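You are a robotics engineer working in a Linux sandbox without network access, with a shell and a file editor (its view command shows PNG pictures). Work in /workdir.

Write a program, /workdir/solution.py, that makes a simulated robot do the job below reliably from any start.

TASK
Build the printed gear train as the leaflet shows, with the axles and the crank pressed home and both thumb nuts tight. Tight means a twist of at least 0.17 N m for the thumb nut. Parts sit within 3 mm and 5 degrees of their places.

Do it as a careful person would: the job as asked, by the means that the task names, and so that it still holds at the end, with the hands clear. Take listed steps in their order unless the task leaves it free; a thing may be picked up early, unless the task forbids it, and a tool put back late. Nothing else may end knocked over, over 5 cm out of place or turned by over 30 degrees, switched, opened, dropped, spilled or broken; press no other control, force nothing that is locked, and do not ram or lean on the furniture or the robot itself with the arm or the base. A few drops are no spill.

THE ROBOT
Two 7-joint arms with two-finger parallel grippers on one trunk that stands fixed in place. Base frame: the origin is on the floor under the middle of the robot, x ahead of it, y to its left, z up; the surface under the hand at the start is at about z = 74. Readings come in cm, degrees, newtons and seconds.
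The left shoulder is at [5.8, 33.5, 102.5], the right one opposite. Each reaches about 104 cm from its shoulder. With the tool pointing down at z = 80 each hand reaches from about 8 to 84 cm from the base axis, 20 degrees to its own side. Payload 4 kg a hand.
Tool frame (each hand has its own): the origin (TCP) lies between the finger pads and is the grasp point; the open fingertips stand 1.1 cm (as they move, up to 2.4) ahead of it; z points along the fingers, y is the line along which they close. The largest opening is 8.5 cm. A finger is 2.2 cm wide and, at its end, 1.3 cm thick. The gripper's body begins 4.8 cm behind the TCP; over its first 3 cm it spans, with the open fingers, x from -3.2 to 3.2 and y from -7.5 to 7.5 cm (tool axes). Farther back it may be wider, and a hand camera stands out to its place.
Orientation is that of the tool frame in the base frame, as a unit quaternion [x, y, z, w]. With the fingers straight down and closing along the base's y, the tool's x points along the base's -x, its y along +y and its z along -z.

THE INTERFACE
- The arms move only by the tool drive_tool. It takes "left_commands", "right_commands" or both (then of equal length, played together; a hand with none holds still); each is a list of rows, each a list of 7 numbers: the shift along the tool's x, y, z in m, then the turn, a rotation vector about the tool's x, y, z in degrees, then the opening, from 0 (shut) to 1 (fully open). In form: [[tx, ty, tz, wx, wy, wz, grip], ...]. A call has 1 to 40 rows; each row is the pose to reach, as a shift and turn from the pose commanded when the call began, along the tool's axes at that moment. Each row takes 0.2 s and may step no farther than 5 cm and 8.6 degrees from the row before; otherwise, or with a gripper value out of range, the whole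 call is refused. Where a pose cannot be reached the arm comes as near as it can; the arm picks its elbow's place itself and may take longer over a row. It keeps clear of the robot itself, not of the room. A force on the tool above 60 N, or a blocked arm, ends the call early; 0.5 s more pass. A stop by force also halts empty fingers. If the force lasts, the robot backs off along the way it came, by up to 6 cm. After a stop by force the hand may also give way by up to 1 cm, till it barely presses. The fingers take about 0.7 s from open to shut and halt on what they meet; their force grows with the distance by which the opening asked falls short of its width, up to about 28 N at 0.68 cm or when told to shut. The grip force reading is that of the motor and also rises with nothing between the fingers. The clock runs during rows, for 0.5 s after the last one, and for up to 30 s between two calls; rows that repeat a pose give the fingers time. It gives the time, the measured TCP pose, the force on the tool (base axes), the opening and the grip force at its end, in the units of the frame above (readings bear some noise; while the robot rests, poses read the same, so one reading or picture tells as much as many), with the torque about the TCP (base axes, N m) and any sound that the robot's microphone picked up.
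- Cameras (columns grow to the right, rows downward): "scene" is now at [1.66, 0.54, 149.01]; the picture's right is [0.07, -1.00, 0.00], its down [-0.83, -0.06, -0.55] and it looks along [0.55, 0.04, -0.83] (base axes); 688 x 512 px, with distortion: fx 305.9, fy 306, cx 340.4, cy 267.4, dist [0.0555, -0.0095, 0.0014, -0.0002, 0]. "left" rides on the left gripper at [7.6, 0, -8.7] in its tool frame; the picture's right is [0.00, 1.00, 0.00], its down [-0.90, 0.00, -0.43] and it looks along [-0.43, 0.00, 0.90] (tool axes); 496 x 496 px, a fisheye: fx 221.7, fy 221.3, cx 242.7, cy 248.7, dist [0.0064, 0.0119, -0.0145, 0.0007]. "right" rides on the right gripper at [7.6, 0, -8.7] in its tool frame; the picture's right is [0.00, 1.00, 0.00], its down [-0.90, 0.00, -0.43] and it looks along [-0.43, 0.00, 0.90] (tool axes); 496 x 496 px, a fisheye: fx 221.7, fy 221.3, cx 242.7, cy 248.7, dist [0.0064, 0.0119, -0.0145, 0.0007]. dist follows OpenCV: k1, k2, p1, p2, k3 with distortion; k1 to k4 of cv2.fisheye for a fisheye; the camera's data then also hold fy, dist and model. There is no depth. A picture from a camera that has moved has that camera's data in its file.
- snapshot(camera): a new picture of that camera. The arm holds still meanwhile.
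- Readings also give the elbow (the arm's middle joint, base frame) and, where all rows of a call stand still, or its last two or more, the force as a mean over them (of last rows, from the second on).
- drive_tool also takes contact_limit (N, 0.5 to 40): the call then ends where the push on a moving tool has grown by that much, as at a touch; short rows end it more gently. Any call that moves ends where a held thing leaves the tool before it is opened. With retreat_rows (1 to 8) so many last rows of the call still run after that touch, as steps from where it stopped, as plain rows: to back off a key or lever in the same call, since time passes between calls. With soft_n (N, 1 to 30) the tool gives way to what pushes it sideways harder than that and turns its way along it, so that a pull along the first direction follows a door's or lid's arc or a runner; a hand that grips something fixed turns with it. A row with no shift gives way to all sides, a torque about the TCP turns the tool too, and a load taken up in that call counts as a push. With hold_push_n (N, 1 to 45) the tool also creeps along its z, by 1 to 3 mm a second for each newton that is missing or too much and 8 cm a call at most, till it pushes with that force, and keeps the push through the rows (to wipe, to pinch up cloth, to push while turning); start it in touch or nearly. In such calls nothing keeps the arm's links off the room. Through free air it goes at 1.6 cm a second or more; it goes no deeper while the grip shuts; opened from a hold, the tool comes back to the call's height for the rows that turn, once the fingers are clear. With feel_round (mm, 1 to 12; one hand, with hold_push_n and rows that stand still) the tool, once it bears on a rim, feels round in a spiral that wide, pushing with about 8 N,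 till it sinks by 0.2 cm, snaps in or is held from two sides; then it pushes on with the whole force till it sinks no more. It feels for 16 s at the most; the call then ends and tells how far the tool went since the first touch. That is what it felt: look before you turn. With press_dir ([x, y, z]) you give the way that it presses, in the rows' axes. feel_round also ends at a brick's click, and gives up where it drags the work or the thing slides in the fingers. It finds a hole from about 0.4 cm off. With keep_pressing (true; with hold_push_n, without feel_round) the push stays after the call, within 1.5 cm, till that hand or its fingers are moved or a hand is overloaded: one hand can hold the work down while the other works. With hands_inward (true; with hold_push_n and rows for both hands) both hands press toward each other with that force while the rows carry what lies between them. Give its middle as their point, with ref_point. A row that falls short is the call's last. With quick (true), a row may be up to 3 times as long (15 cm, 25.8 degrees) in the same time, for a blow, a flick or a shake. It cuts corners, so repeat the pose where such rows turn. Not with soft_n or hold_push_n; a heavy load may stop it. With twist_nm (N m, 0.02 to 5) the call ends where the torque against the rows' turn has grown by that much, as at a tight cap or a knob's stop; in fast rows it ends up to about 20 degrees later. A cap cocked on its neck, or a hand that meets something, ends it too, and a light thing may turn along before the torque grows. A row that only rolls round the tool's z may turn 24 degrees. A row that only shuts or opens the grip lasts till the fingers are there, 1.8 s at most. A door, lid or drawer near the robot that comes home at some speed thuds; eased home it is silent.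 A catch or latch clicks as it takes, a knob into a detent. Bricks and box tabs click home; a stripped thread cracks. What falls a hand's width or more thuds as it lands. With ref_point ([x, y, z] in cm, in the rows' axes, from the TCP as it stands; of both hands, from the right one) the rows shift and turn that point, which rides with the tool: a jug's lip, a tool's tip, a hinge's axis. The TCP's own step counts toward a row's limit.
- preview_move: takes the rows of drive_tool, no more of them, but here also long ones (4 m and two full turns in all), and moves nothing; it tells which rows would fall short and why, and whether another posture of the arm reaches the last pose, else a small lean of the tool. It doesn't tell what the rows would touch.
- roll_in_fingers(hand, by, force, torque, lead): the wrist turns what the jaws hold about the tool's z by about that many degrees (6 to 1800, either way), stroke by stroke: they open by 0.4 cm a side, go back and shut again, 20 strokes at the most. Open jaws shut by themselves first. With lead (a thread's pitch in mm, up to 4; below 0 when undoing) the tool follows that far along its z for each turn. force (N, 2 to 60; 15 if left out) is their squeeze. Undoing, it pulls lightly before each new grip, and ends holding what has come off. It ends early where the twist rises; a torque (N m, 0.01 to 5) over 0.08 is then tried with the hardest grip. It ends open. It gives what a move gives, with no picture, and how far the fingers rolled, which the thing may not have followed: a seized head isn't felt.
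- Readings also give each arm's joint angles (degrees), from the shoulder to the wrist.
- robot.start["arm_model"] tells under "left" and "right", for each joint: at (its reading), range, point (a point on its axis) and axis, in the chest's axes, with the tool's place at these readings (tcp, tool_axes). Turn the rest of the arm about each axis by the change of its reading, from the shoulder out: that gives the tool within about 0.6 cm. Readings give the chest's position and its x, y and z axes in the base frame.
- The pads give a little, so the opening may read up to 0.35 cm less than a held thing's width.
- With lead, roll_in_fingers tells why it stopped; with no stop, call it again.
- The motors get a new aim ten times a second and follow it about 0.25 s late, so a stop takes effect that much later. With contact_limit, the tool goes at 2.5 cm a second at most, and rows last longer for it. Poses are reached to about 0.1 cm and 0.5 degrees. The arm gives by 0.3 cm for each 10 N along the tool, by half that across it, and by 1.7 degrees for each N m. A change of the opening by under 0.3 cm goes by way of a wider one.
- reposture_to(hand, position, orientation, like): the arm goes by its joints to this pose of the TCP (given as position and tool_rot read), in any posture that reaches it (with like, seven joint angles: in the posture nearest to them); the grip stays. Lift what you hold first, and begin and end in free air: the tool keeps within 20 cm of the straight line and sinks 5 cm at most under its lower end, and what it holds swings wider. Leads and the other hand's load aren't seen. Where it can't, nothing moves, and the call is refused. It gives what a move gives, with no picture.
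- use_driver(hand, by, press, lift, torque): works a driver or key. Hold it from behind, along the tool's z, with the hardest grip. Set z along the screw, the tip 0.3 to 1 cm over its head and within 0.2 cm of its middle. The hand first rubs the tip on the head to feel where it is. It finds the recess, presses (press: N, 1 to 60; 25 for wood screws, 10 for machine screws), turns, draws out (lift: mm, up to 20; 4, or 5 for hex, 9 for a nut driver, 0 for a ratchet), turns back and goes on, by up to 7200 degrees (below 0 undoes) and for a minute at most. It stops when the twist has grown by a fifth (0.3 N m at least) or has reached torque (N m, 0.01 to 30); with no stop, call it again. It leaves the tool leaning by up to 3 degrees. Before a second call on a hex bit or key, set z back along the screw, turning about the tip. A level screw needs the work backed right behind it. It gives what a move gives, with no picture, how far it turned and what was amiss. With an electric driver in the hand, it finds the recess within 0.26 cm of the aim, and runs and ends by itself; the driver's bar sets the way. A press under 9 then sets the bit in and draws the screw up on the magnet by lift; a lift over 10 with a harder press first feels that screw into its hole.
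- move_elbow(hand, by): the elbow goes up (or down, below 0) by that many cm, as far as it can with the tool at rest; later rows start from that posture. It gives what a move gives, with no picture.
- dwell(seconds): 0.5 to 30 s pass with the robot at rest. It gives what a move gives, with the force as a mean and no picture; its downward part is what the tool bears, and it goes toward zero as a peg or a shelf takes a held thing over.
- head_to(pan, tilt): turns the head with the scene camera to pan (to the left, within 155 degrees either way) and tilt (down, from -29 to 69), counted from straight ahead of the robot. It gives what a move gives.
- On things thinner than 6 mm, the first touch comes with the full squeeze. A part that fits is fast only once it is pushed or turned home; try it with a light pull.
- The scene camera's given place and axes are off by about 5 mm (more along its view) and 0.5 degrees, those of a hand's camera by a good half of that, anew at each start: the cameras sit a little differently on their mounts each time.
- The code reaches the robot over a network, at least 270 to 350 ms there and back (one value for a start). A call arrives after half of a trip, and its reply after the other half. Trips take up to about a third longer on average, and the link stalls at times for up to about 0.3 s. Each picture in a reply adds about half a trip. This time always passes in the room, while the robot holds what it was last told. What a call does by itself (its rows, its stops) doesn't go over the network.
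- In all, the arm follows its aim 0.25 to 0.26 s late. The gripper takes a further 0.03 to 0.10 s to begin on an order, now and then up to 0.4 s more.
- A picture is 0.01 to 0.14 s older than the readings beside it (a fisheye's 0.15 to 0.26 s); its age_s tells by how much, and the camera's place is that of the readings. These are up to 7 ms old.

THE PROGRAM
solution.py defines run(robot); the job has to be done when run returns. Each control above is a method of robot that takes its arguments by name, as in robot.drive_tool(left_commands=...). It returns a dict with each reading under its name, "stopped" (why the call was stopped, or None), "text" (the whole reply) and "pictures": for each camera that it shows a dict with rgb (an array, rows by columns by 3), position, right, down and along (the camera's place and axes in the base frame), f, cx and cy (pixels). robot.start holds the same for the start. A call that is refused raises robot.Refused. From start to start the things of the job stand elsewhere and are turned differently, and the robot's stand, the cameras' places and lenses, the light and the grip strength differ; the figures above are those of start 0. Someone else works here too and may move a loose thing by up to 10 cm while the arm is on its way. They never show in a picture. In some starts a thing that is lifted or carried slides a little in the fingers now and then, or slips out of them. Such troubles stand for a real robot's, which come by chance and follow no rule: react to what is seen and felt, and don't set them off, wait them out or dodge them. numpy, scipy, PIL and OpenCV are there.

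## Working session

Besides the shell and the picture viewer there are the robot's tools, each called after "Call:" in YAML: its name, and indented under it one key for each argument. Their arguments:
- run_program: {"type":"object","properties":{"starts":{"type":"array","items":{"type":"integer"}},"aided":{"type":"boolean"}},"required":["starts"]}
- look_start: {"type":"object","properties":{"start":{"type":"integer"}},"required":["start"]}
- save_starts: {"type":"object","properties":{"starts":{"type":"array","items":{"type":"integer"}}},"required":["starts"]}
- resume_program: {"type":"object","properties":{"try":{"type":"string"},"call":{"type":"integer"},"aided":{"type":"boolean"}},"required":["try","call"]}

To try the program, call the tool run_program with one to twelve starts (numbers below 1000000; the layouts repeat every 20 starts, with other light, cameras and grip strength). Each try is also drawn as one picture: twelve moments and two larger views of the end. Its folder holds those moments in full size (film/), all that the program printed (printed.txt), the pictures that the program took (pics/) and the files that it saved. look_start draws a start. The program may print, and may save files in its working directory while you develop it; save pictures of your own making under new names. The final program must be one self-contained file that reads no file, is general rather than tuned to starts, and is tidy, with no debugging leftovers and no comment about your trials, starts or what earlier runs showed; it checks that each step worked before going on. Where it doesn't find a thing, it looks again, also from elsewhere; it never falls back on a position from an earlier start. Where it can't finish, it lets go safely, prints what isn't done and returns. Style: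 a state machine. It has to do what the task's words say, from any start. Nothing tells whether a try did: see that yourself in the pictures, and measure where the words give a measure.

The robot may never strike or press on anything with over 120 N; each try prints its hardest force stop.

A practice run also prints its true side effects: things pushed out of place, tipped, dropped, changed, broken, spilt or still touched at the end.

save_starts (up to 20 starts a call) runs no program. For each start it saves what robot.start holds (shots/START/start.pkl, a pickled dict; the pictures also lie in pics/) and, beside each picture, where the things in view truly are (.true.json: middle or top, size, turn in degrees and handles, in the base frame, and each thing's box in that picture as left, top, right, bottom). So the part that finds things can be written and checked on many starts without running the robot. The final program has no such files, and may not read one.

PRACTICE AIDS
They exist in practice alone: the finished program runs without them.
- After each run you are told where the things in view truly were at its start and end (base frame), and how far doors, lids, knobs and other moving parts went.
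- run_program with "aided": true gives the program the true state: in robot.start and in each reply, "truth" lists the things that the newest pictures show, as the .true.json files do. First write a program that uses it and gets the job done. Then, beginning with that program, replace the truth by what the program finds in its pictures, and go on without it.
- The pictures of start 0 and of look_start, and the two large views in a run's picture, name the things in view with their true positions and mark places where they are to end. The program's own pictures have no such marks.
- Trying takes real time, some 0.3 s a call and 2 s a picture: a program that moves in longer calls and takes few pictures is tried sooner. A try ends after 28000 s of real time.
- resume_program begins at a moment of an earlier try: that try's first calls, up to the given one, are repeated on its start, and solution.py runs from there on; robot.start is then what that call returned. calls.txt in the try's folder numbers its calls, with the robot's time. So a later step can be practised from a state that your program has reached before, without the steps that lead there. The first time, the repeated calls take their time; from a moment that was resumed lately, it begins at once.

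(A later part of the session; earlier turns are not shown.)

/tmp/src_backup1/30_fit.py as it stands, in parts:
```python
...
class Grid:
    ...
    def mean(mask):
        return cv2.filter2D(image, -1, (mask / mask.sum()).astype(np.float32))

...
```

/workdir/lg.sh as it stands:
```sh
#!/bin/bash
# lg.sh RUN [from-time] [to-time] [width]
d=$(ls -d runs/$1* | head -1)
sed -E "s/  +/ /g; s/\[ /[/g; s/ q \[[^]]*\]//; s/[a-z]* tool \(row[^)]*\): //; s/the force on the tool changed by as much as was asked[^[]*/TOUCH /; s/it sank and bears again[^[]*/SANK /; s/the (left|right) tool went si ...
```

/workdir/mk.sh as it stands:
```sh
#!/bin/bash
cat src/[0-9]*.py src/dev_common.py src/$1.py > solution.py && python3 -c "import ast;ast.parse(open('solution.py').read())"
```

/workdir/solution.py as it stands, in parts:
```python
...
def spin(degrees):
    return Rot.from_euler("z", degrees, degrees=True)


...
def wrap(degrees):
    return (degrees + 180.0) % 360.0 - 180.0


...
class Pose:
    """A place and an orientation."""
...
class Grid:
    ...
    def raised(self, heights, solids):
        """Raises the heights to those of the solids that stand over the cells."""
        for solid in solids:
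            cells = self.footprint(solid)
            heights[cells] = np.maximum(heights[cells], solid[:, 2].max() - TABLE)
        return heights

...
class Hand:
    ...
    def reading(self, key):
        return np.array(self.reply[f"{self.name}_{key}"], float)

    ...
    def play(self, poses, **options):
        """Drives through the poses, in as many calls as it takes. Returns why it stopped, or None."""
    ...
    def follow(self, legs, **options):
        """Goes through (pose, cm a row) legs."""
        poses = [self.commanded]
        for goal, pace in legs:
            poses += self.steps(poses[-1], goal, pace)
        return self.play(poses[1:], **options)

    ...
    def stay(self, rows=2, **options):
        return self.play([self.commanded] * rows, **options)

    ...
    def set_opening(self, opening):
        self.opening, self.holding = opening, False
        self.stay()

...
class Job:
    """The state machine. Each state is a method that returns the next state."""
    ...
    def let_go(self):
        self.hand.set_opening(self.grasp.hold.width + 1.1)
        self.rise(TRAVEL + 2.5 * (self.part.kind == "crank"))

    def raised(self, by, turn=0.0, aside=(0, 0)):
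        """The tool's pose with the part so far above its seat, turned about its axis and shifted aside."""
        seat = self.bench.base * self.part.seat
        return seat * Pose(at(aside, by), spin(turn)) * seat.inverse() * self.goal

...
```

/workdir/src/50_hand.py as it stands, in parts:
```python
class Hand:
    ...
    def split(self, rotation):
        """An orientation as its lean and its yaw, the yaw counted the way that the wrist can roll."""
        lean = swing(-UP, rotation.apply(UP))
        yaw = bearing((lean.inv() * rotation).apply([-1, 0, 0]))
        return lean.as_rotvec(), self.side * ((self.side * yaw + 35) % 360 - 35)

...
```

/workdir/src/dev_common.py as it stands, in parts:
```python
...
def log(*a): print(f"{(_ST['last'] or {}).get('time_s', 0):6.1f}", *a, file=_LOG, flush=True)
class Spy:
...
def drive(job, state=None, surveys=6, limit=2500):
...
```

View /workdir/runs/027_start178/film.png

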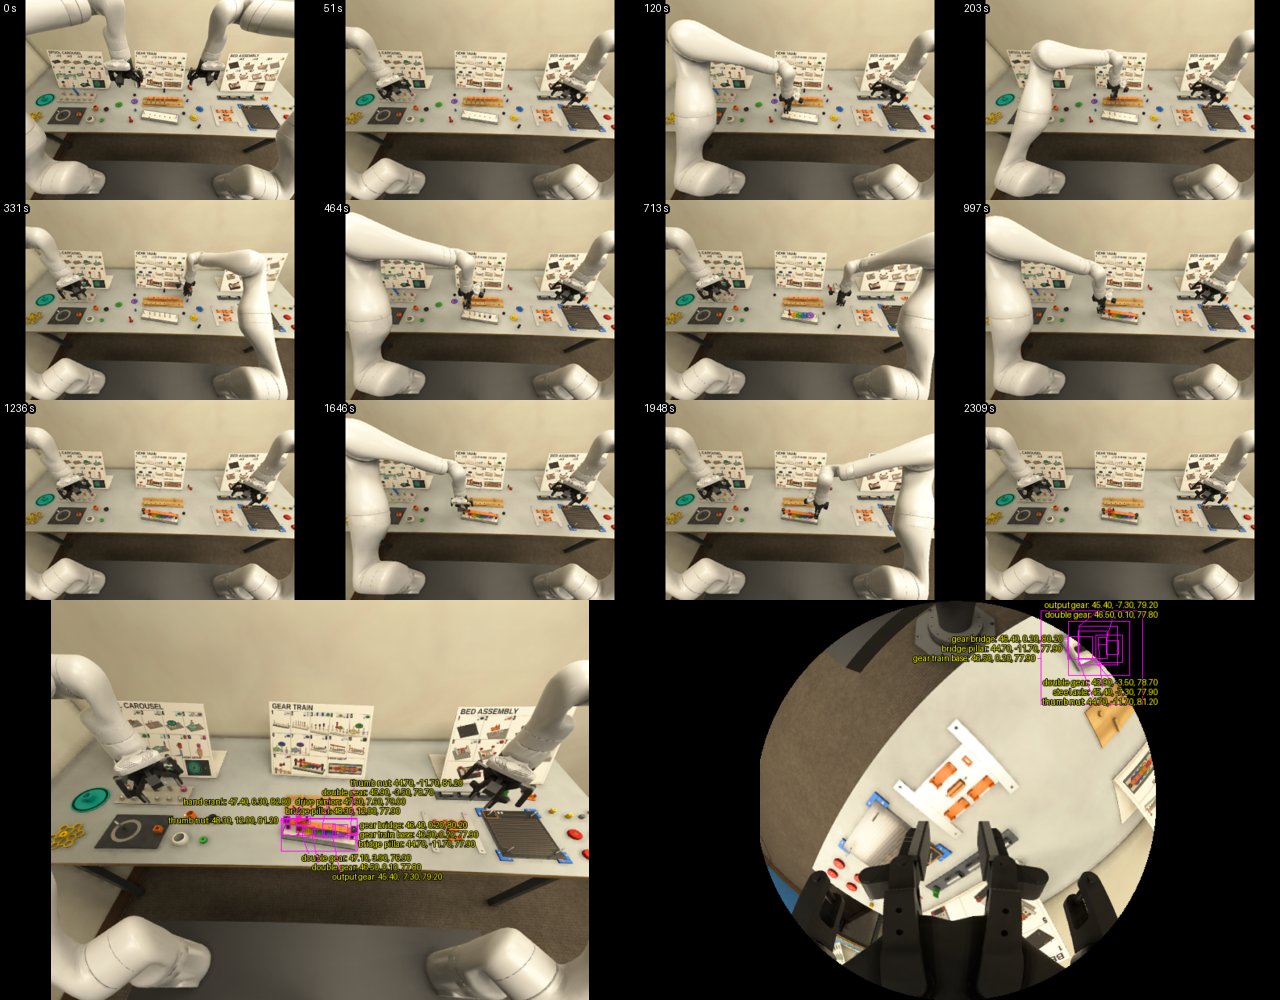

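```bash
cd /workdir; grep -l "TW ramp" runs/*/log.txt; f=$(grep -l "TW ramp" runs/*/log.txt | head -1); grep "TW \|roll_in" $f | cut -c1-420 | head -40; echo; grep -h roll_in runs/023_start1{21,24,37,46,28}/log.txt | sed -E 's/\{[^}]*\}//; s/F \[[^]]*\]//; s/q \[[^]]*\]//' | grep -i "stopped\|torque\|hard" | cut -c1-420
```

```text
runs/017_start60/log.txt
runs/017_start61/log.txt
runs/017_start62/log.txt
runs/017_start63/log.txt
runs/017_start64/log.txt
runs/017_start67/log.txt
runs/017_start68/log.txt
runs/017_start69/log.txt
runs/017_start70/log.txt
runs/018_start63/log.txt
runs/018_start68/log.txt
runs/018_start69/log.txt
 790.9   l roll_in_fingers {'by': 720, 'torque': 0.25, 'lead': 1.0} [42.75 16.7  83.61] F [ 0.  -0.2 -0.1] M [0. 0. 0.] w 3.56 q [  7  31 -23 111  20  40  46]  ['fingers rolled: 720.0', 'strokes: 6']
 851.2   l roll_in_fingers {'by': 720, 'torque': 0.25, 'lead': 1.0} [42.73 16.71 83.14] F [-0.8  0.   0.3] M [-0.03 -0.02  0.03] w 3.56 q [  6  32 -24 112  21  39  45]  ['fingers rolled: 720.0', 'strokes: 6']
 919.0   l roll_in_fingers {'by': 720, 'torque': 0.25, 'lead': 1.0} [42.71 16.72 83.28] F [ 0.1  0.2 -0.5] M [-0.02  0.   -0.03] w 3.56 q [  9  31 -19 111  16  39  29] the twist at the wrist rose to the torque asked for ['fingers rolled: 700.0', 'strokes: 7']
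 920.5 TW truth [('gear train base', [42.8, 4.7, 77.9], -90.0), ('gear bridge', [42.8, 4.8, 80.2], -90.0)]
 926.7 TW grip 2.0 2.35 7.7 [-0.03 -0.03 -0.1  -0.01]
 932.4 TW grip 1.8 2.35 13.1 [-0.1   0.01  0.02 -0.01]
 945.3 TW grip 0 2.35 22.4 [-0.04  0.   -0.08 -0.05] [-0.03  0.02 -0.02  0.05]
 951.0 TW ramp -1.46 [ 0.04  0.02 -0.02 -0.02] 0.0 False
 956.7 TW ramp -2.92 [ 0.01 -0.05  0.   -0.11] -0.04 False
 962.4 TW ramp -4.3 [-0.01  0.03 -0.04  0.02] -0.0 False
 968.9 TW ramp -6.16 [ 0.01  0.11  0.03 -0.03] 0.03 False
 974.6 TW ramp -7.22 [0.1  0.03 0.09 0.05] 0.07 False
 980.3 TW ramp -8.76 [ 0.14  0.05  0.02 -0.01] 0.05 False
 985.9 TW ramp -10.39 [0.19 0.11 0.16 0.02] 0.12 False
 991.6 TW ramp -11.77 [0.06 0.07 0.06 0.08] 0.07 False
 991.6 TW truth [('gear train base', [42.8, 4.7, 77.9], -90.0), ('gear bridge', [42.7, 4.8, 80.2], -90.0)]
1088.0   r roll_in_fingers {'by': 720, 'torque': 0.25, 'lead': 1.0} [42.41 -7.4  83.62] F [-1.5  0.2 -0.3] M [0.02 0.05 0.03] w 3.57 q [  56   35   31  104  -24   46 -104]  ['fingers rolled: 720.0', 'strokes: 5']
1142.8   r roll_in_fingers {'by': 720, 'torque': 0.25, 'lead': 1.0} [42.38 -7.36 83.2 ] F [ 0.5 -0.6  1. ] M [-0.05 -0.01  0.02] w 3.57 q [  55   35   29  105  -23   45 -103]  ['fingers rolled: 720.0', 'strokes: 5']
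1198.2   r roll_in_fingers {'by': 720, 'torque': 0.25, 'lead': 1.0} [42.4  -7.39 83.28] F [0.2 0.9 0.7] M [ 0.02 -0.01 -0.01] w 3.57 q [  53   35   28  104  -23   45 -103]  ['fingers rolled: 720.0', 'strokes: 5']
1220.2   r roll_in_fingers {'by': 720, 'torque': 0.25, 'lead': 1.0} [42.38 -7.31 83.45] F [-0.2  0.   0.5] M [-0.01  0.03 -0.01] w 3.61 q [ -1  52 -63 101  53  62  10] the twist at the wrist rose to the torque asked for ['fingers rolled: 48.0', 'strokes: 2']
1221.5 TW truth [('gear train base', [42.5, 4.6, 77.9], -91.0), ('gear bridge', [42.5, 4.6, 80.2], -91.0)]
1235.3 TW grip 0 2.43 22.4 [-0.04 -0.02  0.07  0.1 ] [0.1  0.03 0.08 0.04]
1241.0 TW ramp -1.54 [0.21 0.01 0.06 0.08] 0.09 False
1246.7 TW ramp -3.32 [ 0.2   0.1   0.05 -0.01] 0.08 False
1252.5 TW ramp -4.54 [ 0.07  0.04 -0.08 -0.05] -0.0 False
1258.2 TW ramp -6.08 [ 0.07 -0.09  0.03  0.1 ] 0.03 False
1264.6 TW ramp -7.54 [ 0.03  0.04 -0.03 -0.09] -0.01 False
1270.3 TW ramp -9.33 [ 0.06 -0.08  0.01 -0.06] -0.02 False
1270.3 TW truth [('gear train base', [42.5, 4.6, 77.9], -91.0), ('gear bridge', [42.5, 4.6, 80.2], -91.0)]

1077.4   l roll_in_fingers  [32.84 19.44 83.35]  M [-0.01 -0.01  0.05] w 3.55  the twist at the wrist rose to the torque asked for ['fingers rolled: 11.0', 'strokes: 2']
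1331.6   r roll_in_fingers  [37.61 -4.1  83.46]  M [-0.04  0.   -0.01] w 3.54  the twist at the wrist rose to the torque asked for ['fingers rolled: 1.0', 'strokes: 2']
1268.8   l roll_in_fingers  [35.04 30.9  83.33]  M [-0.02 -0.03  0.  ] w 3.55  the twist at the wrist rose to the torque asked for ['fingers rolled: 2.0', 'strokes: 2']
1512.9   l roll_in_fingers  [37.96  7.18 83.39]  M [-0.02  0.03  0.02] w 3.56  the twist at the wrist rose to the torque asked for ['fingers rolled: 1.0', 'strokes: 2']
1084.0   r roll_in_fingers  [ 26.51 -13.85  83.42]  M [0.01 0.01 0.01] w 3.55  the twist at the wrist rose to the torque asked for ['fingers rolled: 11.0', 'strokes: 2']
1319.8   l roll_in_fingers  [33.1   9.22 83.14]  M [-0.01 -0.02  0.  ] w 3.58  the twist at the wrist rose to the torque asked for ['fingers rolled: 701.0', 'strokes: 7']
1138.6   l roll_in_fingers  [54.57  0.03 83.48]  M [-0.03  0.02 -0.05] w 3.56  the twist at the wrist rose to the torque asked for ['fingers rolled: 46.0', 'strokes: 2']
1362.8   r roll_in_fingers  [ 52.07 -23.78  83.4 ]  M [0.   0.02 0.  ] w 3.59  the twist at the wrist rose to the torque asked for ['fingers rolled: 2.0', 'strokes: 2']
1193.1   l roll_in_fingers  [46.27  8.32 83.21]  M [-0.01  0.01  0.  ] w 3.55  the twist at the wrist rose to the torque asked for ['fingers rolled: 706.0', 'strokes: 7']
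1422.6   r roll_in_fingers  [ 45.76 -15.67  83.35]  M [0.06 0.02 0.03] w 3.57  the twist at the wrist rose to the torque asked for ['fingers rolled: 145.0', 'strokes: 3']
```

```bash
cd /workdir; for d in runs/02[1-4]_*; do s=${d##*start}; t=$(grep TWISTS $d/log.txt | sed 's/.*\[//; s/\]//' | python3 -c "
import sys,numpy as np
print(*[ (np.array(l.split(),float).mean().round(2)) for l in sys.stdin if l.strip()])"); r=$(grep roll_in $d/log.txt | grep -o "too hard\|[a-z ]*torque[a-z ]*" | grep -v "^torque$" | cut -c1-25| tr '\n' ','); echo "$s | $t | $r"; done | sort -t'|' -k2 | head -50
```

```text
100 |  | 
111 |  | 
141 |  | 
142 |  | 
143 |  | 
145 |  | 
148 |  | 
155 |  | 
126 | 0.13 0.14 |  the twist at the wrist r, the twist at the wrist r,
101 | 0.15 0.12 |  the twist at the wrist r, the twist at the wrist r,
147 | 0.15 0.13 |  the twist at the wrist r, the twist at the wrist r,
136 | 0.16 0.15 |  the twist at the wrist r, the twist at the wrist r,
120 | 0.19 0.14 |  the twist at the wrist r, the twist at the wrist r,
146 | 0.19 0.16 |  the twist at the wrist r, the twist at the wrist r,
124 | 0.19 0.17 |  the twist at the wrist r, the twist at the wrist r,
138 | 0.19 0.17 |  the twist at the wrist r, the twist at the wrist r,
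117 | 0.19 0.19 |  the twist at the wrist r, the twist at the wrist r,
125 | 0.19 0.19 |  the twist at the wrist r, the twist at the wrist r,
129 | 0.2 0.17 |  the twist at the wrist r,too hard, the twist at the wrist r,
144 | 0.2 0.23 |  the twist at the wrist r, the twist at the wrist r,
119 | 0.21 0.18 |  the twist at the wrist r, the twist at the wrist r,
127 | 0.21 0.18 |  the twist at the wrist r, the twist at the wrist r,
128 | 0.21 0.19 |  the twist at the wrist r, the twist at the wrist r,
110 | 0.21 0.23 |  the twist at the wrist r, the twist at the wrist r,
140 | 0.22 0.2 |  the twist at the wrist r, the twist at the wrist r,
137 | 0.22 0.25 |  the twist at the wrist r, the twist at the wrist r,
130 | 0.23 0.23 |  the twist at the wrist r, the twist at the wrist r,
131 | 0.24 |  the twist at the wrist r,
134 | 0.25 0.26 |  the twist at the wrist r, the twist at the wrist r,
104 | 0.25 0.28 |  the twist at the wrist r, the twist at the wrist r,
152 | 0.27 0.22 |  the twist at the wrist r, the twist at the wrist r,
118 | 0.27 0.3 |  the twist at the wrist r, the twist at the wrist r,
114 | 0.28 0.29 |  the twist at the wrist r, the twist at the wrist r,
151 | 0.28 0.3 |  the twist at the wrist r, the twist at the wrist r,
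106 | 0.28 0.31 |  the twist at the wrist r, the twist at the wrist r,
133 | 0.29 0.21 |  the twist at the wrist r, the twist at the wrist r,
135 | 0.3 0.26 |  the twist at the wrist r, the twist at the wrist r,
122 | 0.3 0.27 |  the twist at the wrist r, the twist at the wrist r,
113 | 0.31 0.33 |  the twist at the wrist r, the twist at the wrist r,
139 | 0.32 0.32 |  the twist at the wrist r, the twist at the wrist r,
108 | 0.34 0.27 |  the twist at the wrist r, the twist at the wrist r,
121 | 0.34 0.28 |  the twist at the wrist r, the twist at the wrist r,
149 | 0.34 0.3 |  the twist at the wrist r, the twist at the wrist r,
123 | 0.34 0.36 |  the twist at the wrist r, the twist at the wrist r,
132 | 0.36 0.34 |  the twist at the wrist r, the twist at the wrist r,
171 | 0.36 0.35 |  the twist at the wrist r, the twist at the wrist r,
```

```bash
cd /workdir; for s in 63 68 69; do echo "-- $s"; grep "TW \|roll_in" runs/018_start$s/log.txt | sed -E 's/\{[^}]*\}//; s/F \[[^]]*\]//; s/q \[[^]]*\]//' | cut -c1-170 | head -36; done; ./lg.sh 022_start126 | grep -A22 "== tighten" | head -26 | cut -c1-150
```

```text
-- 63
 342.4   l roll_in_fingers  [34.3  21.12 83.62]  M [-0.02  0.    0.  ] w 3.57   ['fingers rolled: 720.0', 'strokes: 6']
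 404.5   l roll_in_fingers  [34.48 21.11 83.31]  M [ 0.   -0.01 -0.01] w 3.56   ['fingers rolled: 720.0', 'strokes: 6']
 467.2   l roll_in_fingers  [34.76 21.24 83.33]  M [ 0.03 -0.02  0.  ] w 3.57   ['fingers rolled: 720.0', 'strokes: 6']
 482.0   l roll_in_fingers  [35.21 21.2  83.52]  M [-0.01  0.01  0.  ] w 3.54  the twist at the wrist rose to the torque asked for ['fingers rolled: 1.0', 'strokes: 2']
 483.2 TW truth [([35.6, 9.2, 77.9], -88.0)]
 490.2 TW ramp 10 [0.32 0.19 0.22 0.04] 0.19 83.51 False
 495.2 TW ramp 20 [0.47 0.29 0.16 0.21] 0.28 83.51 False
 500.2 TW ramp 30 [0.26 0.17 0.06 0.04] 0.13 83.52 False
 500.2 TW truth [([35.6, 9.2, 77.9], -88.0)]
 505.8 TW ramp 40 [0.32 0.26 0.12 0.02] 0.18 83.52 False
 510.8 TW ramp 50 [0.39 0.16 0.06 0.16] 0.19 83.52 False
 515.7 TW ramp 60 [ 0.31  0.25  0.2  -0.02] 0.18 83.52 False
 515.7 TW truth [([35.5, 9.2, 77.9], -88.0)]
 521.4 TW ramp 70 [0.41 0.31 0.08 0.11] 0.23 83.51 False
 526.4 TW ramp 80 [ 0.24  0.11 -0.13 -0.15] 0.02 83.51 False
 531.5 TW ramp 90 [ 0.43  0.28 -0.03 -0.1 ] 0.14 83.52 False
 531.5 TW truth [([35.5, 9.2, 77.9], -88.0)]
 536.6 TW truth [([35.5, 9.2, 77.9], -88.0)]
 543.9 TW ramp 100 [0.32 0.13 0.14 0.15] 0.19 83.54 False
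 548.9 TW ramp 110 [0.41 0.22 0.28 0.14] 0.26 83.54 False
 554.0 TW ramp 120 [0.35 0.21 0.19 0.08] 0.21 83.55 False
 554.0 TW truth [([35.5, 9.2, 77.9], -88.0)]
 559.7 TW ramp 130 [ 0.23  0.1  -0.01  0.08] 0.1 83.57 False
 564.7 TW ramp 140 [0.45 0.19 0.14 0.22] 0.25 83.58 False
 569.9 TW ramp 150 [ 0.21  0.11 -0.02  0.01] 0.08 83.57 False
 569.9 TW truth [([35.5, 9.2, 77.9], -88.0)]
 575.4 TW ramp 160 [0.34 0.09 0.33 0.  ] 0.19 83.56 False
 580.6 TW ramp 170 [ 0.3  -0.03 -0.16 -0.02] 0.02 83.55 False
 585.5 TW ramp 180 [ 0.41  0.1  -0.07  0.05] 0.12 83.54 False
 585.5 TW truth [([35.5, 9.2, 77.9], -88.0)]
 591.8 TW truth [([35.5, 9.2, 77.9], -88.0)]
 599.0 TW ramp 190 [0.35 0.23 0.15 0.05] 0.2 83.54 False
 604.9 TW ramp 200 [0.38 0.08 0.16 0.08] 0.18 83.53 False
 609.9 TW ramp 210 [0.42 0.26 0.24 0.12] 0.26 83.54 False
 609.9 TW truth [([35.6, 9.3, 78.0], -89.0)]
 615.4 TW ramp 220 [0.22 0.07 0.09 0.04] 0.1 83.6 False
-- 68
 323.3   l roll_in_fingers  [46.28  8.45 83.69]  M [0.01 0.   0.03] w 3.53   ['fingers rolled: 720.0', 'strokes: 6']
 383.3   l roll_in_fingers  [46.27  8.31 83.34]  M [-0.01  0.01 -0.01] w 3.53   ['fingers rolled: 720.0', 'strokes: 6']
 444.0   l roll_in_fingers  [46.32  8.39 83.26]  M [0.   0.02 0.03] w 3.53   ['fingers rolled: 720.0', 'strokes: 6']
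 457.8   l roll_in_fingers  [46.29  8.4  83.52]  M [ 0.02  0.01 -0.01] w 3.53  the twist at the wrist rose to the torque asked for ['fingers rolled: 1.0', 'strokes: 2']
 459.1 TW truth [([46.1, -3.7, 77.9], -91.0)]
 466.2 TW ramp 10 [0.18 0.1  0.14 0.1 ] 0.13 83.5 False
 471.2 TW ramp 20 [0.36 0.23 0.15 0.14] 0.22 83.5 False
 476.2 TW ramp 30 [0.28 0.05 0.   0.  ] 0.08 83.51 False
 476.2 TW truth [([46.1, -3.7, 77.9], -91.0)]
 481.7 TW ramp 40 [0.19 0.09 0.05 0.05] 0.1 83.53 False
 486.7 TW ramp 50 [0.28 0.2  0.08 0.07] 0.16 83.53 False
 491.7 TW ramp 60 [0.24 0.05 0.11 0.04] 0.11 83.53 False
 491.7 TW truth [([46.1, -3.7, 77.9], -91.0)]
 497.2 TW ramp 70 [0.33 0.16 0.19 0.08] 0.19 83.53 False
 502.2 TW ramp 80 [ 0.12  0.02  0.02 -0.12] 0.01 83.52 False
 507.2 TW ramp 90 [ 0.32  0.14  0.02 -0.02] 0.12 83.52 False
 507.2 TW truth [([46.1, -3.7, 77.9], -91.0)]
 512.2 TW truth [([46.1, -3.7, 77.9], -91.0)]
 519.4 TW ramp 100 [0.18 0.04 0.09 0.  ] 0.08 83.57 False
 524.4 TW ramp 110 [0.32 0.21 0.1  0.13] 0.19 83.57 False
 529.4 TW ramp 120 [0.31 0.19 0.14 0.08] 0.18 83.59 False
 529.4 TW truth [([46.1, -3.7, 77.9], -91.0)]
 534.9 TW ramp 130 [ 0.14 -0.01 -0.01 -0.06] 0.02 83.6 False
 539.9 TW ramp 140 [0.28 0.16 0.13 0.08] 0.16 83.6 False
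 544.9 TW ramp 150 [0.2  0.12 0.08 0.06] 0.12 83.6 False
 544.9 TW truth [([46.1, -3.7, 77.9], -91.0)]
 550.4 TW ramp 160 [0.33 0.25 0.19 0.17] 0.24 83.59 False
 555.4 TW ramp 170 [0.24 0.16 0.04 0.01] 0.11 83.58 False
 560.4 TW ramp 180 [0.16 0.03 0.09 0.04] 0.08 83.56 False
 560.4 TW truth [([46.1, -3.6, 77.9], -91.0)]
 566.0 TW truth [([46.1, -3.6, 77.9], -91.0)]
 573.3 TW ramp 190 [0.32 0.14 0.14 0.08] 0.17 83.53 False
 578.3 TW ramp 200 [0.2  0.2  0.13 0.18] 0.18 83.54 False
 583.2 TW ramp 210 [0.35 0.12 0.11 0.15] 0.18 83.53 False
 583.2 TW truth [([46.1, -3.6, 77.9], -91.0)]
 588.8 TW ramp 220 [0.16 0.13 0.03 0.  ] 0.08 83.55 False
-- 69
 462.8   r roll_in_fingers  [37.15 10.56 83.61]  M [0.   0.   0.01] w 3.57   ['fingers rolled: 720.0', 'strokes: 5']
 527.3   r roll_in_fingers  [37.18 10.56 82.98]  M [0.01 0.02 0.  ] w 3.59   ['fingers rolled: 720.0', 'strokes: 7']
 598.7   r roll_in_fingers  [37.16 10.55 83.07]  M [-0.03  0.04 -0.01] w 3.56  the twist at the wrist rose to the torque asked for ['fingers rolled: 687.0', 'strokes: 7']
 600.3 TW truth [([36.9, -1.4, 77.9], -91.0)]
 607.8 TW ramp 10 [ 0.05  0.01  0.01 -0.01] 0.02 83.05 False
 612.7 TW ramp 20 [0.23 0.12 0.06 0.11] 0.13 83.08 False
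 617.7 TW ramp 30 [0.04 0.02 0.   0.1 ] 0.04 83.09 False
 617.7 TW truth [([36.9, -1.4, 77.9], -91.0)]
 624.0 TW ramp 40 [ 0.05  0.    0.02 -0.05] 0.01 83.09 False
 628.8 TW ramp 50 [0.14 0.   0.07 0.06] 0.07 83.08 False
 633.6 TW ramp 60 [0.14 0.14 0.02 0.  ] 0.08 83.08 False
 633.6 TW truth [([36.9, -1.4, 77.9], -91.0)]
 638.8 TW ramp 70 [0.17 0.11 0.03 0.09] 0.1 83.08 False
 643.6 TW ramp 80 [ 0.07  0.04 -0.06 -0.03] 0.01 83.08 False
 648.4 TW ramp 90 [0.14 0.04 0.14 0.03] 0.09 83.06 False
 648.4 TW truth [([36.9, -1.4, 77.9], -91.0)]
 653.3 TW truth [([36.9, -1.4, 77.9], -91.0)]
 660.0 TW ramp 100 [ 0.11  0.01 -0.01  0.1 ] 0.05 83.06 False
 664.7 TW ramp 110 [ 0.18  0.07  0.05 -0.03] 0.07 83.04 False
 669.6 TW ramp 120 [ 0.09 -0.01  0.03 -0.03] 0.02 83.03 False
 669.6 TW truth [([36.9, -1.4, 77.9], -91.0)]
 674.9 TW ramp 130 [0.12 0.04 0.   0.08] 0.06 83.02 False
 679.7 TW ramp 140 [0.2  0.16 0.13 0.02] 0.13 83.03 False
 684.5 TW ramp 150 [ 0.14  0.05  0.   -0.02] 0.04 83.04 False
 684.5 TW truth [([36.9, -1.4, 77.9], -91.0)]
 689.8 TW ramp 160 [0.16 0.16 0.13 0.07] 0.13 83.04 False
 694.6 TW ramp 170 [0.18 0.07 0.08 0.04] 0.09 83.03 False
 699.4 TW ramp 180 [0.24 0.08 0.05 0.05] 0.1 83.04 False
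 699.4 TW truth [([36.9, -1.4, 77.9], -91.0)]
 704.6 TW truth [([36.9, -1.4, 77.9], -91.0)]
 711.3 TW ramp 190 [0.18 0.17 0.02 0.04] 0.1 83.15 False
 716.1 TW ramp 200 [0.2  0.14 0.11 0.09] 0.14 83.12 False
 720.9 TW ramp 210 [0.12 0.06 0.13 0.02] 0.08 83.1 False
 720.9 TW truth [([36.9, -1.4, 77.9], -91.0)]
 726.3 TW ramp 220 [ 0.05  0.1  -0.11 -0.01] 0.01 83.08 False
 731.1 TW ramp 230 [0.2  0.09 0.02 0.13] 0.11 83.08 False
1100.2 == tighten thumb nut 1
1101.2 l 1 {cl: 4} [54.81 0.15 83.24] F [1.3 -0.1 0.5] M [0.02 -0.01 0.01] w 3.56 
1102.7 l 2 [54.8 0.16 83.24] F [0.6 0.1 0.2] M [-0.05 -0.03 -0.05] w 2.39 
1104.3 l 4 [54.81 0.14 83.24] F [-0.2 -0.9 0.7] M [0.03 0.01 0.09] w 2.33 
1106.7 l 4 [54.83 0.18 83.24] F [0.7 1.7 0.3] M [-0.03 -0.05 0.07] w 2.33 
1109.1 l 4 [54.78 0.1 83.27] F [1.6 -2.1 -4. ] M [-0.06 -0.05 0.16] w 2.39 
1110.8 l 4 [54.89 0.2 83.28] F [0.2 -0.6 0.1] M [0.04 0.05 0.08] w 2.39 
1112.4 l 4 [54.89 0.18 83.29] F [0.1 -1.7 0.5] M [-0.08 -0.02 0.16] w 2.36 
1114.2 l 4 [54.95 0.21 83.29] F [2.4 -0.5 -0.1] M [0.02 -0.01 0.2 ] w 2.42 
1115.9 l 4 [54.92 0.16 83.32] F [0.3 -0.2 -1.1] M [0.01 0.03 0.13] w 2.42 
1118.3 l 4 [54.84 0.11 83.34] F [-0.8 -2.1 1.2] M [-0.02 -0.01 0.03] w 2.36 
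1119.9 l 4 [54.95 0.17 83.34] F [1.4 -0.6 3.5] M [-0.06 -0.03 0.21] w 2.36 
1121.4 l 2 [54.89 0.15 83.22] F [-0.5 0.3 1.1] M [0. -0.05 -0.02] w 3.46 
1123.8 l 8 {cl: 4} [54.77 0.15 83.35] F [-0.1 -0.6 0.3] M [0. -0.02 0.02] w 3.46 
1125.3 l 2 [54.81 0.19 83.35] F [1. -0.4 0.8] M [0.01 -0.01 -0.02] w 2.4 
1126.9 l 4 [54.81 0.16 83.34] F [-0.7 0.9 2.7] M [-0.01 0. 0.16] w 2.4 
1128.6 l 4 [54.84 0.21 83.32] F [-0.2 0.9 0.3] M [-0.06 -0.07 0.13] w 2.36 
1130.3 l 4 [54.8 0.11 83.33] F [0.4 0.2 0.2] M [-0.05 -0.01 0.2 ] w 2.39 
1130.3 TWISTS [0.09 0.07 0.16 0.08 0.16 0.2 0.13 0.03 0.21 0.16 0.13 0.2 ]
1130.3 == check thumb nut 1
1131.7 l 2 [54.8 0.11 83.32] F [0. -0.2 0.2] M [0.01 -0.01 -0.01] w 3.35 
1132.9 l 2 [54.76 0.14 86.03] F [-1. 0.1 0.2] M [0. -0.03 -0.02] w 3.35 
1134.3 l 3 [54.8 0.1 85.98] F [0.3 -0.9 -1.1] M [-0.02 0. -0.01] w 3.35 
--
1411.7 == tighten thumb nut 2
1413.2 r 3 {cl: 4} [51.94 -24.21 83.25] F [0.5 -1.3 -0.8] M [0.04 -0.02 0.01] w 3.56 
```

```bash
cd /workdir; cp solution.py bak/solution_027.py; cat > src/dev_tw.py <<'E'
class J(Job):
    def choose(self):
        self.bench.parts = [p for p in self.bench.parts if p.kind in ('pillar', 'bridge', 'nut') and p.name != 'thumb nut 2']
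        return Job.choose(self)
    def regrip(self, h, turn=0.0):
        hand = self.hand; hand.set_opening(3.3); hand.follow([(self.raised(h, turn), 0.3)]); hand.set_opening(0)
    def tighten(self):
        hand = self.hand
        def spun(ts, **kw): return hand.play([Pose(hand.aim, spin(-t) * hand.turn) for t in ts], **kw)
        self.regrip(0.1); ms = []
        for _ in range(10): hand.stay(1); ms.append(hand.moment[2])
        log('TW still', np.array(ms), 'grip', hand.reading('grasp_force'))
        for k in range(30):
            spun([1.0, 2.0]); log('TW fine', 2 * k + 2, hand.moment[2], hand.width, hand.reading('grasp_force'), round(hand.pose.yaw, 1))
        for step, T in ((1.0, 0.17), (1.0, 0.22), (1.0, 0.27), (1.0, 0.33), (1.0, 0.4), (4.0, 0.22), (4.0, 0.27), (4.0, 0.33), (4.0, 0.4)):
            self.regrip(0.1); y0 = hand.pose.yaw; m0 = hand.moment[2]
            s = spun(np.arange(1, 41)[:int(min(40, 64 / step))] * step, twist_nm=T)
            log('TW stair', step, T, 'm0', m0, 'turned', round(wrap(y0 - hand.pose.yaw), 1), 'm', hand.moment[2], hand.width, s)
        for h in (0.5, -0.1):
            self.regrip(h); ms = []
            for k in range(12): spun([2.5, 5.0]); ms.append(hand.moment[2])
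            log('TW height', h, np.array(ms), np.mean(ms).round(3))
        self.let_go(); return self.finish
def run(robot):
    drive(J(Spy(robot)))
E
./mk.sh dev_tw
```

```text
(no output)
```

Call:
run_program:
  starts: [178,177,126]

```text
start 178: the program ran to its end; ended at 812 s after 259 calls; force stops 0; side effects: none; picture: runs/028_start178/film.png
truly, at the start (base frame, cm): gear train base middle [46.6, 0.1, 77.9], turned -99.0 degrees; bridge pillar middle [39.0, -27.3, 75.9], turned -40.0 degrees; bridge pillar middle [72.7, -3.2, 75.9], turned -91.0 degrees; drive pinion middle [42.7, 21.0, 77.0], turned -69.0 degrees; double gear middle [46.7, -25.2, 74.9], turned -77.0 degrees; double gear middle [57.5, 33.6, 74.9], turned 117.0 degrees; gear spacer middle [68.6, -20.7, 74.4], turned -127.0 degrees; double gear middle [54.9, -31.1, 74.9], turned -160.0 degrees; gear spacer middle [52.1, 19.2, 74.9], turned 12.0 degrees; output gear middle [61.2, 21.5, 74.5], turned 126.0 degrees; gear spacer middle [62.4, -22.2, 75.3], turned -31.0 degrees; gear bridge middle [63.9, -2.0, 75.9], turned -90.0 degrees; steel axle middle [58.8, 11.0, 77.4], turned 90.0 degrees; steel axle middle [58.8, 7.4, 77.4], turned 90.0 degrees; steel axle middle [58.8, 3.8, 77.4], turned 90.0 degrees; steel axle middle [58.8, 0.2, 77.4], turned 90.0 degrees
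truly, at the end (base frame, cm): gear train base middle [46.6, 0.1, 77.9], turned -99.0 degrees; bridge pillar middle [44.7, -11.7, 77.9], turned -49.0 degrees; bridge pillar middle [48.5, 12.0, 77.9], turned -39.0 degrees; drive pinion middle [42.7, 21.0, 77.0], turned -69.0 degrees; double gear middle [46.7, -25.2, 74.9], turned -77.0 degrees; double gear middle [57.5, 33.6, 74.9], turned 117.0 degrees; gear spacer middle [68.6, -20.7, 74.4], turned -127.0 degrees; double gear middle [54.9, -31.2, 74.9], turned -160.0 degrees; gear spacer middle [52.1, 19.2, 74.9], turned 12.0 degrees; output gear middle [61.2, 21.5, 74.5], turned 126.0 degrees; gear spacer middle [61.5, -23.4, 74.8], turned -32.0 degrees; gear bridge middle [46.6, 0.1, 80.2], turned -99.0 degrees; steel axle middle [56.2, 11.3, 77.4], turned 88.0 degrees; steel axle middle [55.8, 7.7, 77.4], turned 89.0 degrees; steel axle middle [55.4, 4.2, 77.4], turned 91.0 degrees; steel axle middle [55.0, 0.6, 77.4], turned 93.0 degrees
The gear train is built.

start 177: the program ran to its end; ended at 714 s after 266 calls; force stops 0; side effects: gt pillar0 is still touched; picture: runs/028_start177/film.png
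truly, at the start (base frame, cm): gear train base middle [29.8, -2.4, 77.9], turned 74.0 degrees; bridge pillar middle [37.9, -19.5, 74.8], turned -92.0 degrees; bridge pillar middle [55.5, -18.6, 75.9], turned 155.0 degrees; drive pinion middle [37.3, 19.1, 77.0], turned -90.0 degrees; double gear middle [27.2, -33.2, 74.9], turned -54.0 degrees; double gear middle [50.0, 31.5, 74.9], turned 7.0 degrees; gear spacer middle [55.6, 1.5, 74.4], turned -42.0 degrees; double gear middle [44.9, -31.7, 74.9], turned 156.0 degrees; gear spacer middle [23.3, 14.5, 74.9], turned 105.0 degrees; output gear middle [33.8, 30.8, 74.5], turned 54.0 degrees; gear spacer middle [22.3, -19.8, 75.3], turned -96.0 degrees; gear bridge middle [48.4, -7.1, 75.9], turned -93.0 degrees; steel axle middle [43.9, 6.1, 77.4], turned 87.0 degrees; steel axle middle [43.7, 2.5, 77.4], turned 87.0 degrees; steel axle middle [43.5, -1.1, 77.4], turned 87.0 degrees; steel axle middle [43.4, -4.7, 77.4], turned 87.0 degrees
truly, at the end (base frame, cm): gear train base middle [29.9, -2.4, 77.9], turned 74.0 degrees; bridge pillar middle [26.9, 22.1, 95.4], turned 87.0 degrees; bridge pillar middle [26.5, -13.9, 77.9], turned 139.0 degrees; drive pinion middle [37.3, 19.1, 77.0], turned -90.0 degrees; double gear middle [27.2, -33.2, 74.9], turned -54.0 degrees; double gear middle [50.0, 31.5, 74.9], turned 7.0 degrees; gear spacer middle [55.6, 1.5, 74.4], turned -42.0 degrees; double gear middle [44.9, -31.7, 74.9], turned 156.0 degrees; gear spacer middle [23.3, 14.5, 74.9], turned 105.0 degrees; output gear middle [33.8, 30.8, 74.5], turned 54.0 degrees; gear spacer middle [22.3, -19.8, 75.3], turned -96.0 degrees; gear bridge middle [51.1, 6.3, 75.9], turned -102.0 degrees; steel axle middle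 [49.6, 20.6, 77.4], turned 89.0 degrees; steel axle middle [48.8, 17.0, 77.4], turned 89.0 degrees; steel axle middle [47.6, 13.3, 77.4], turned 77.0 degrees; steel axle middle [46.8, 9.8, 77.4], turned 78.0 degrees
142s set_down Setback: a part slipped out of the left hand.
477s find_standing Setback: the pillar 2 is not where it was.
630s set_down Setback: the left hand cannot reach its goal.
634s set_down Setback: the left hand cannot reach its goal.
640s set_down Setback: the left hand cannot reach its goal.
649s set_down Setback: the left hand cannot reach its goal.
658s set_down Setback: the left hand cannot reach its goal.
664s set_down Setback: the left hand cannot reach its goal.
670s set_down Setback: the left hand cannot reach its goal.
676s set_down Setback: the left hand cannot reach its goal.
681s set_down Setback: the left hand cannot reach its goal.
686s set_down Setback: the left hand cannot reach its goal.
692s set_down Setback: the left hand cannot reach its goal.
696s set_down Setback: the left hand cannot reach its goal.
701s set_down Setback: the left hand cannot reach its goal.
706s set_down Setback: the left hand cannot reach its goal.
Not done: pillar 2, bridge, thumb nut 1

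start 126: the program ran to its end; ended at 748 s after 256 calls; force stops 0; side effects: none; picture: runs/028_start126/film.png
truly, at the start (base frame, cm): gear train base middle [53.5, -11.9, 77.9], turned -96.0 degrees; bridge pillar middle [45.2, -14.0, 75.9], turned 72.0 degrees; bridge pillar middle [75.3, -4.4, 75.9], turned -130.0 degrees; drive pinion middle [43.3, -8.2, 77.0], turned 107.0 degrees; double gear middle [45.8, -34.3, 74.9], turned 162.0 degrees; double gear middle [47.7, 20.9, 74.9], turned 29.0 degrees; gear spacer middle [61.1, -35.7, 74.4], turned -61.0 degrees; double gear middle [48.9, -42.6, 74.9], turned 73.0 degrees; gear spacer middle [58.9, 6.2, 74.9], turned 124.0 degrees; output gear middle [63.3, 25.6, 74.5], turned -87.0 degrees; gear spacer middle [41.5, -46.8, 75.3], turned 157.0 degrees; gear bridge middle [69.8, -7.9, 75.9], turned -92.0 degrees; steel axle middle [65.0, 5.2, 77.4], turned 88.0 degrees; steel axle middle [64.9, 1.6, 77.4], turned 88.0 degrees; steel axle middle [64.8, -2.0, 77.4], turned 88.0 degrees; steel axle middle [64.7, -5.6, 77.4], turned 88.0 degrees
truly, at the end (base frame, cm): gear train base middle [53.4, -11.8, 77.9], turned -96.0 degrees; bridge pillar middle [52.1, -23.8, 77.9], turned 66.0 degrees; bridge pillar middle [54.8, 0.1, 77.9], turned -60.0 degrees; drive pinion middle [43.3, -8.2, 77.0], turned 107.0 degrees; double gear middle [45.8, -34.3, 74.9], turned 162.0 degrees; double gear middle [47.7, 20.9, 74.9], turned 29.0 degrees; gear spacer middle [61.1, -35.7, 74.4], turned -61.0 degrees; double gear middle [48.9, -42.6, 74.9], turned 73.0 degrees; gear spacer middle [58.9, 6.2, 74.9], turned 124.0 degrees; output gear middle [63.3, 25.6, 74.5], turned -87.0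 degrees; gear spacer middle [41.5, -46.8, 75.3], turned 157.0 degrees; gear bridge middle [53.4, -11.9, 80.2], turned -96.0 degrees; steel axle middle [62.7, 5.3, 77.4], turned 84.0 degrees; steel axle middle [62.4, 1.4, 77.4], turned 95.0 degrees; steel axle middle [61.6, -2.1, 77.4], turned 86.0 degrees; steel axle middle [61.2, -5.7, 77.4], turned 84.0 degrees
The gear train is built.
```

```bash
cd /workdir; for s in 178 126; do echo "-- $s"; grep "roll_in" runs/028_start$s/log.txt | sed -E 's/\{[^}]*\}//; s/F \[[^]]*\]//; s/q \[[^]]*\]//' | cut -c1-200; grep "TW fine" runs/028_start$s/log.txt | awk '{printf "%s/%s ", $5,$6} END {print ""}';  grep "TW [sh]" runs/028_start$s/log.txt | cut -c1-170; done
```

```text
-- 178
 386.4   l roll_in_fingers  [48.28 12.04 83.63]  M [-0.01 -0.01  0.02] w 3.56   ['fingers rolled: 720.0', 'strokes: 6']
 447.1   l roll_in_fingers  [48.31 12.04 83.18]  M [-0.01  0.02  0.  ] w 3.56   ['fingers rolled: 720.0', 'strokes: 6']
 507.2   l roll_in_fingers  [48.27 12.02 83.25]  M [0.   0.   0.02] w 3.56   ['fingers rolled: 720.0', 'strokes: 6']
 580.7   l roll_in_fingers  [48.27 12.01 83.6 ]  M [0.02 0.   0.02] w 3.61  the twist at the wrist rose to the torque asked for ['fingers rolled: 431.0', 'strokes: 8']
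0.07/2.39 0.08/2.39 0.11/2.39 0.11/2.39 0.02/2.36 0.08/2.36 0.09/2.36 0.03/2.36 0.12/2.36 0.08/2.36 0.15/2.4 0.14/2.4 0.14/2.4 0.05/2.4 0.09/2.4 0.09/2.4 0.08/2.38 0.09/2.38 0.16/2.38 0.16/2.38 0.16/2.38 0.14/2.39 0.21/2.39 0.09/2.39 0.16/2.39 0.12/2.39 0.06/2.39 0.07/2.39 0.04/2.33 0.07/2.33 
 598.0 TW still [ 0.03  0.   -0.05  0.04  0.08  0.05  0.01 -0.03 -0.03  0.01] grip 21.6
 650.8 TW stair 1.0 0.17 m0 0.07 turned 19.7 m -0.02 2.33 stopped in row 21 (left hand): the torque grew by the amount asked; the commanded pose is now the measured one
 669.0 TW stair 1.0 0.22 m0 -0.02 turned 39.6 m 0.18 2.39 None
 685.9 TW stair 1.0 0.27 m0 -0.03 turned 39.7 m 0.19 2.38 None
 700.5 TW stair 1.0 0.33 m0 0.01 turned 39.4 m 0.15 2.33 None
 714.7 TW stair 1.0 0.4 m0 0.03 turned 39.7 m 0.1 2.36 None
 725.8 TW stair 4.0 0.22 m0 0.0 turned 63.8 m 0.07 2.36 None
 737.0 TW stair 4.0 0.27 m0 0.06 turned 63.6 m 0.06 2.37 None
 748.1 TW stair 4.0 0.33 m0 -0.03 turned 63.4 m 0.1 2.35 None
 759.1 TW stair 4.0 0.4 m0 -0.02 turned 63.6 m 0.08 2.38 None
 780.8 TW height 0.5 [0.16 0.18 0.07 0.1  0.2  0.19 0.12 0.1  0.09 0.15 0.07 0.1 ] 0.128
 802.8 TW height -0.1 [0.16 0.08 0.1  0.11 0.12 0.18 0.13 0.11 0.16 0.17 0.1  0.09] 0.126
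-- 126
 374.3   l roll_in_fingers  [54.71  0.09 83.68]  M [-0.01  0.01 -0.01] w 3.54   ['fingers rolled: 720.0', 'strokes: 6']
 434.4   l roll_in_fingers  [54.75  0.06 83.41]  M [-0.01 -0.04  0.02] w 3.54   ['fingers rolled: 720.0', 'strokes: 6']
 494.4   l roll_in_fingers  [54.74  0.05 83.42]  M [-0.01  0.    0.  ] w 3.54   ['fingers rolled: 720.0', 'strokes: 6']
 537.2   l roll_in_fingers  [54.8   0.14 83.54]  M [-0.03 -0.03  0.  ] w 3.62  the twist at the wrist rose to the torque asked for ['fingers rolled: 192.0', 'strokes: 5']
0.15/2.38 0.16/2.38 0.1/2.38 0.13/2.38 0.09/2.36 0.07/2.36 0.11/2.36 0.17/2.36 0.14/2.36 0.22/2.36 0.23/2.41 0.17/2.41 0.13/2.41 0.17/2.41 0.14/2.41 0.17/2.41 0.08/2.38 0.13/2.38 0.15/2.38 0.22/2.38 0.15/2.38 0.2/2.38 0.18/2.41 0.16/2.41 0.17/2.41 0.08/2.41 0.13/2.41 0.1/2.41 0.12/2.36 0.1/2.36 
 554.4 TW still [-0.11 -0.01  0.   -0.01  0.1   0.    0.06 -0.03 -0.04 -0.03] grip 20.5
 606.1 TW stair 1.0 0.17 m0 -0.03 turned 23.2 m -0.11 2.4 stopped in row 24 (left hand): the torque grew by the amount asked; the commanded pose is now the measured one
 611.8 TW stair 1.0 0.22 m0 0.04 turned 0.6 m -0.11 2.34 stopped in row 3 (left hand): the torque grew by the amount asked; the commanded pose is now the measured one
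 626.0 TW stair 1.0 0.27 m0 -0.02 turned 39.9 m 0.12 2.35 None
 642.6 TW stair 1.0 0.33 m0 0.1 turned 39.7 m 0.12 2.36 None
 658.4 TW stair 1.0 0.4 m0 -0.06 turned 40.0 m 0.09 2.36 None
 664.4 TW stair 4.0 0.22 m0 0.03 turned 3.3 m -0.06 2.4 stopped in row 3 (left hand): the torque grew by the amount asked; the commanded pose is now the measured one
 674.4 TW stair 4.0 0.27 m0 0.05 turned 64.1 m 0.13 2.35 None
 686.3 TW stair 4.0 0.33 m0 0.0 turned 63.9 m 0.07 2.36 None
 697.7 TW stair 4.0 0.4 m0 0.0 turned 64.1 m 0.09 2.36 None
 718.2 TW height 0.5 [0.24 0.18 0.13 0.09 0.19 0.16 0.12 0.12 0.18 0.23 0.15 0.09] 0.157
 738.6 TW height -0.1 [0.23 0.17 0.15 0.1  0.15 0.15 0.11 0.08 0.21 0.18 0.2  0.13] 0.155
```

```bash
cd /workdir; sed -E "s/  +/ /g; s/\[ /[/g; s/ F \[[^]]*\] M \[[^]]*\]//" runs/028_start177/log.txt | awk '($1+0)>=596 && ($1+0)<=720' | cut -c1-420 | head -60
```

```text
 596.6 l 17 [46.81 22.5 86.04] w 8.52 q [13 37 4 92 -8 64 -15] 
 596.6 snap 80 left inspect pillar 2
 601.1 l 15 [42.54 25.52 86.05] w 8.52 q [13 23 19 121 -36 41 -67] 
 601.1 snap 81 left inspect pillar 2
 601.1 found [43.09 21.99 74.8 ] 90.0 -14.0 true None
 601.1 == pick pillar 2
 607.6 l 22 [42.21 23.63 86.05] w 2.97 q [-7 20 -20 126 2 22 55] 
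 612.8 l 21 [41.87 22.21 79.33] w 2.97 q [18 28 0 134 73 1 99] 
 615.2 l 8 {'contact_limit': 4} [41.99 22.21 76.77] w 3.05 q [37 35 25 136 66 -13 105] 
 616.9 l 2 [41.98 22.21 76.78] w 1.6 q [37 35 25 136 66 -13 105] 
 618.7 l 4 {'contact_limit': 6} [41.97 22.24 78.08] w 1.6 q [33 32 20 136 72 -9 100] 
 618.7 grasp left (1.6, 1.5, 0.0, 90.0, True) -74 False 13.8
 618.7 == set_down pillar 2
 628.9 l 30 [27.24 10.77 79.92] w 1.6 q [92 54 -1 124 58 61 -131] 
 630.1 l 9 [26.9 10.46 79.91] w 1.6 q [91 55 -3 123 58 64 -136] ["left hand out of reach, approached as far as the arm can: row 2 (row 2: the arm would meet the robot's body; short by 0.9 cm and 8.0 degrees)"]
 630.1 !! TROUBLE OutOfReach the left hand cannot reach its goal
 630.1 cpu 2.6
 630.1 == recover pillar 2
 632.2 l 4 {'contact_limit': 6} [26.87 10.49 81.2 ] w 1.6 q [87 54 -10 123 60 69 -138] 
 632.2 == set_down pillar 2
 634.3 l 8 [26.87 10.48 81.19] w 1.6 q [87 54 -10 123 60 69 -138] ["left hand out of reach, approached as far as the arm can: row 1 (row 1: the arm would meet the robot's body; short by 1.3 cm and 6.0 degrees)"]
 634.3 !! TROUBLE OutOfReach the left hand cannot reach its goal
 634.3 == recover pillar 2
 636.3 l 4 {'contact_limit': 6} [26.75 10.49 82.31] w 1.6 q [81 53 -17 123 61 75 -140] 
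 636.3 == set_down pillar 2
 640.1 l 23 [26.75 10.48 82.29] w 1.6 q [81 53 -17 123 61 75 -140] ["left hand out of reach, approached as far as the arm can: row 1 (row 1: the arm would meet the robot's body; short by 1.8 cm and 3.0 degrees)"]
 640.1 !! TROUBLE OutOfReach the left hand cannot reach its goal
 640.1 cpu 2.8
 640.1 == recover pillar 2
 642.3 l 4 {'contact_limit': 6} [26.94 10.41 83.56] w 1.6 q [76 53 -24 123 62 80 -140] 
 642.3 == set_down pillar 2
 648.9 l 31 [30.28 15.67 83.93] w 1.6 q [37 36 -48 144 82 63 -119] ['left hand out of reach, approached as far as the arm can: row 7 (row 7: joint 4 at its end (1 is at the shoulder); short by 0.8 cm and 4.0 degrees)']
 648.9 !! TROUBLE OutOfReach the left hand cannot reach its goal
 648.9 cpu 4.1
 648.9 == recover pillar 2
 650.6 l 4 {'contact_limit': 6} [30.17 15.66 85.17] w 1.6 q [36 33 -50 144 79 62 -115] 
 650.6 == set_down pillar 2
 658.2 l 15 [25.95 19.32 80.52] w 1.6 q [91 54 -8 142 68 55 -175] ["left hand out of reach, approached as far as the arm can: row 9 (row 9: the arm would meet the robot's body; short by 0.9 cm and 6.0 degrees)"]
 658.2 !! TROUBLE OutOfReach the left hand cannot reach its goal
 658.2 cpu 4.1
 658.2 == recover pillar 2
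 659.8 l 4 {'contact_limit': 6} [25.84 19.25 81.94] w 1.6 q [91 51 -9 142 66 57 -172] 
 659.8 == set_down pillar 2
 664.3 l 7 [25.75 19.23 81.46] w 1.6 q [91 52 -8 141 66 57 -174] ["left hand out of reach, approached as far as the arm can: row 1 (row 1: the arm would meet the robot's body; short by 1.3 cm and 4.0 degrees)"]
 664.3 !! TROUBLE OutOfReach the left hand cannot reach its goal
 664.3 cpu 3.3
 664.3 == recover pillar 2
 666.0 l 4 {'contact_limit': 6} [25.72 19.29 82.82] w 1.6 q [91 49 -9 142 64 58 -172] 
 666.0 == set_down pillar 2
 670.3 l 15 [25.57 19.66 80.79] w 1.6 q [91 53 -8 140 65 56 -175] ["left hand out of reach, approached as far as the arm can: row 2 (row 2: the arm would meet the robot's body; short by 0.7 cm and 1.0 degrees)"]
 670.3 !! TROUBLE OutOfReach the left hand cannot reach its goal
 670.3 cpu 3.1
 670.3 == recover pillar 2
 672.0 l 4 {'contact_limit': 6} [25.72 19.67 82.13] w 1.6 q [90 50 -8 141 63 57 -172] 
 672.0 == set_down pillar 2
 675.7 l 21 [25.62 19.97 81.67] w 1.6 q [91 51 -8 142 65 56 -175] ["left hand out of reach, approached as far as the arm can: row 1 (row 1: the arm would meet the robot's body; short by 1.3 cm and 3.0 degrees)"]
 675.7 !! TROUBLE OutOfReach the left hand cannot reach its goal
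 675.7 cpu 2.7
 675.7 == recover pillar 2
 677.4 l 4 {'contact_limit': 6} [25.66 19.9 83. ] w 1.6 q [91 48 -9 142 63 57 -172] 
```

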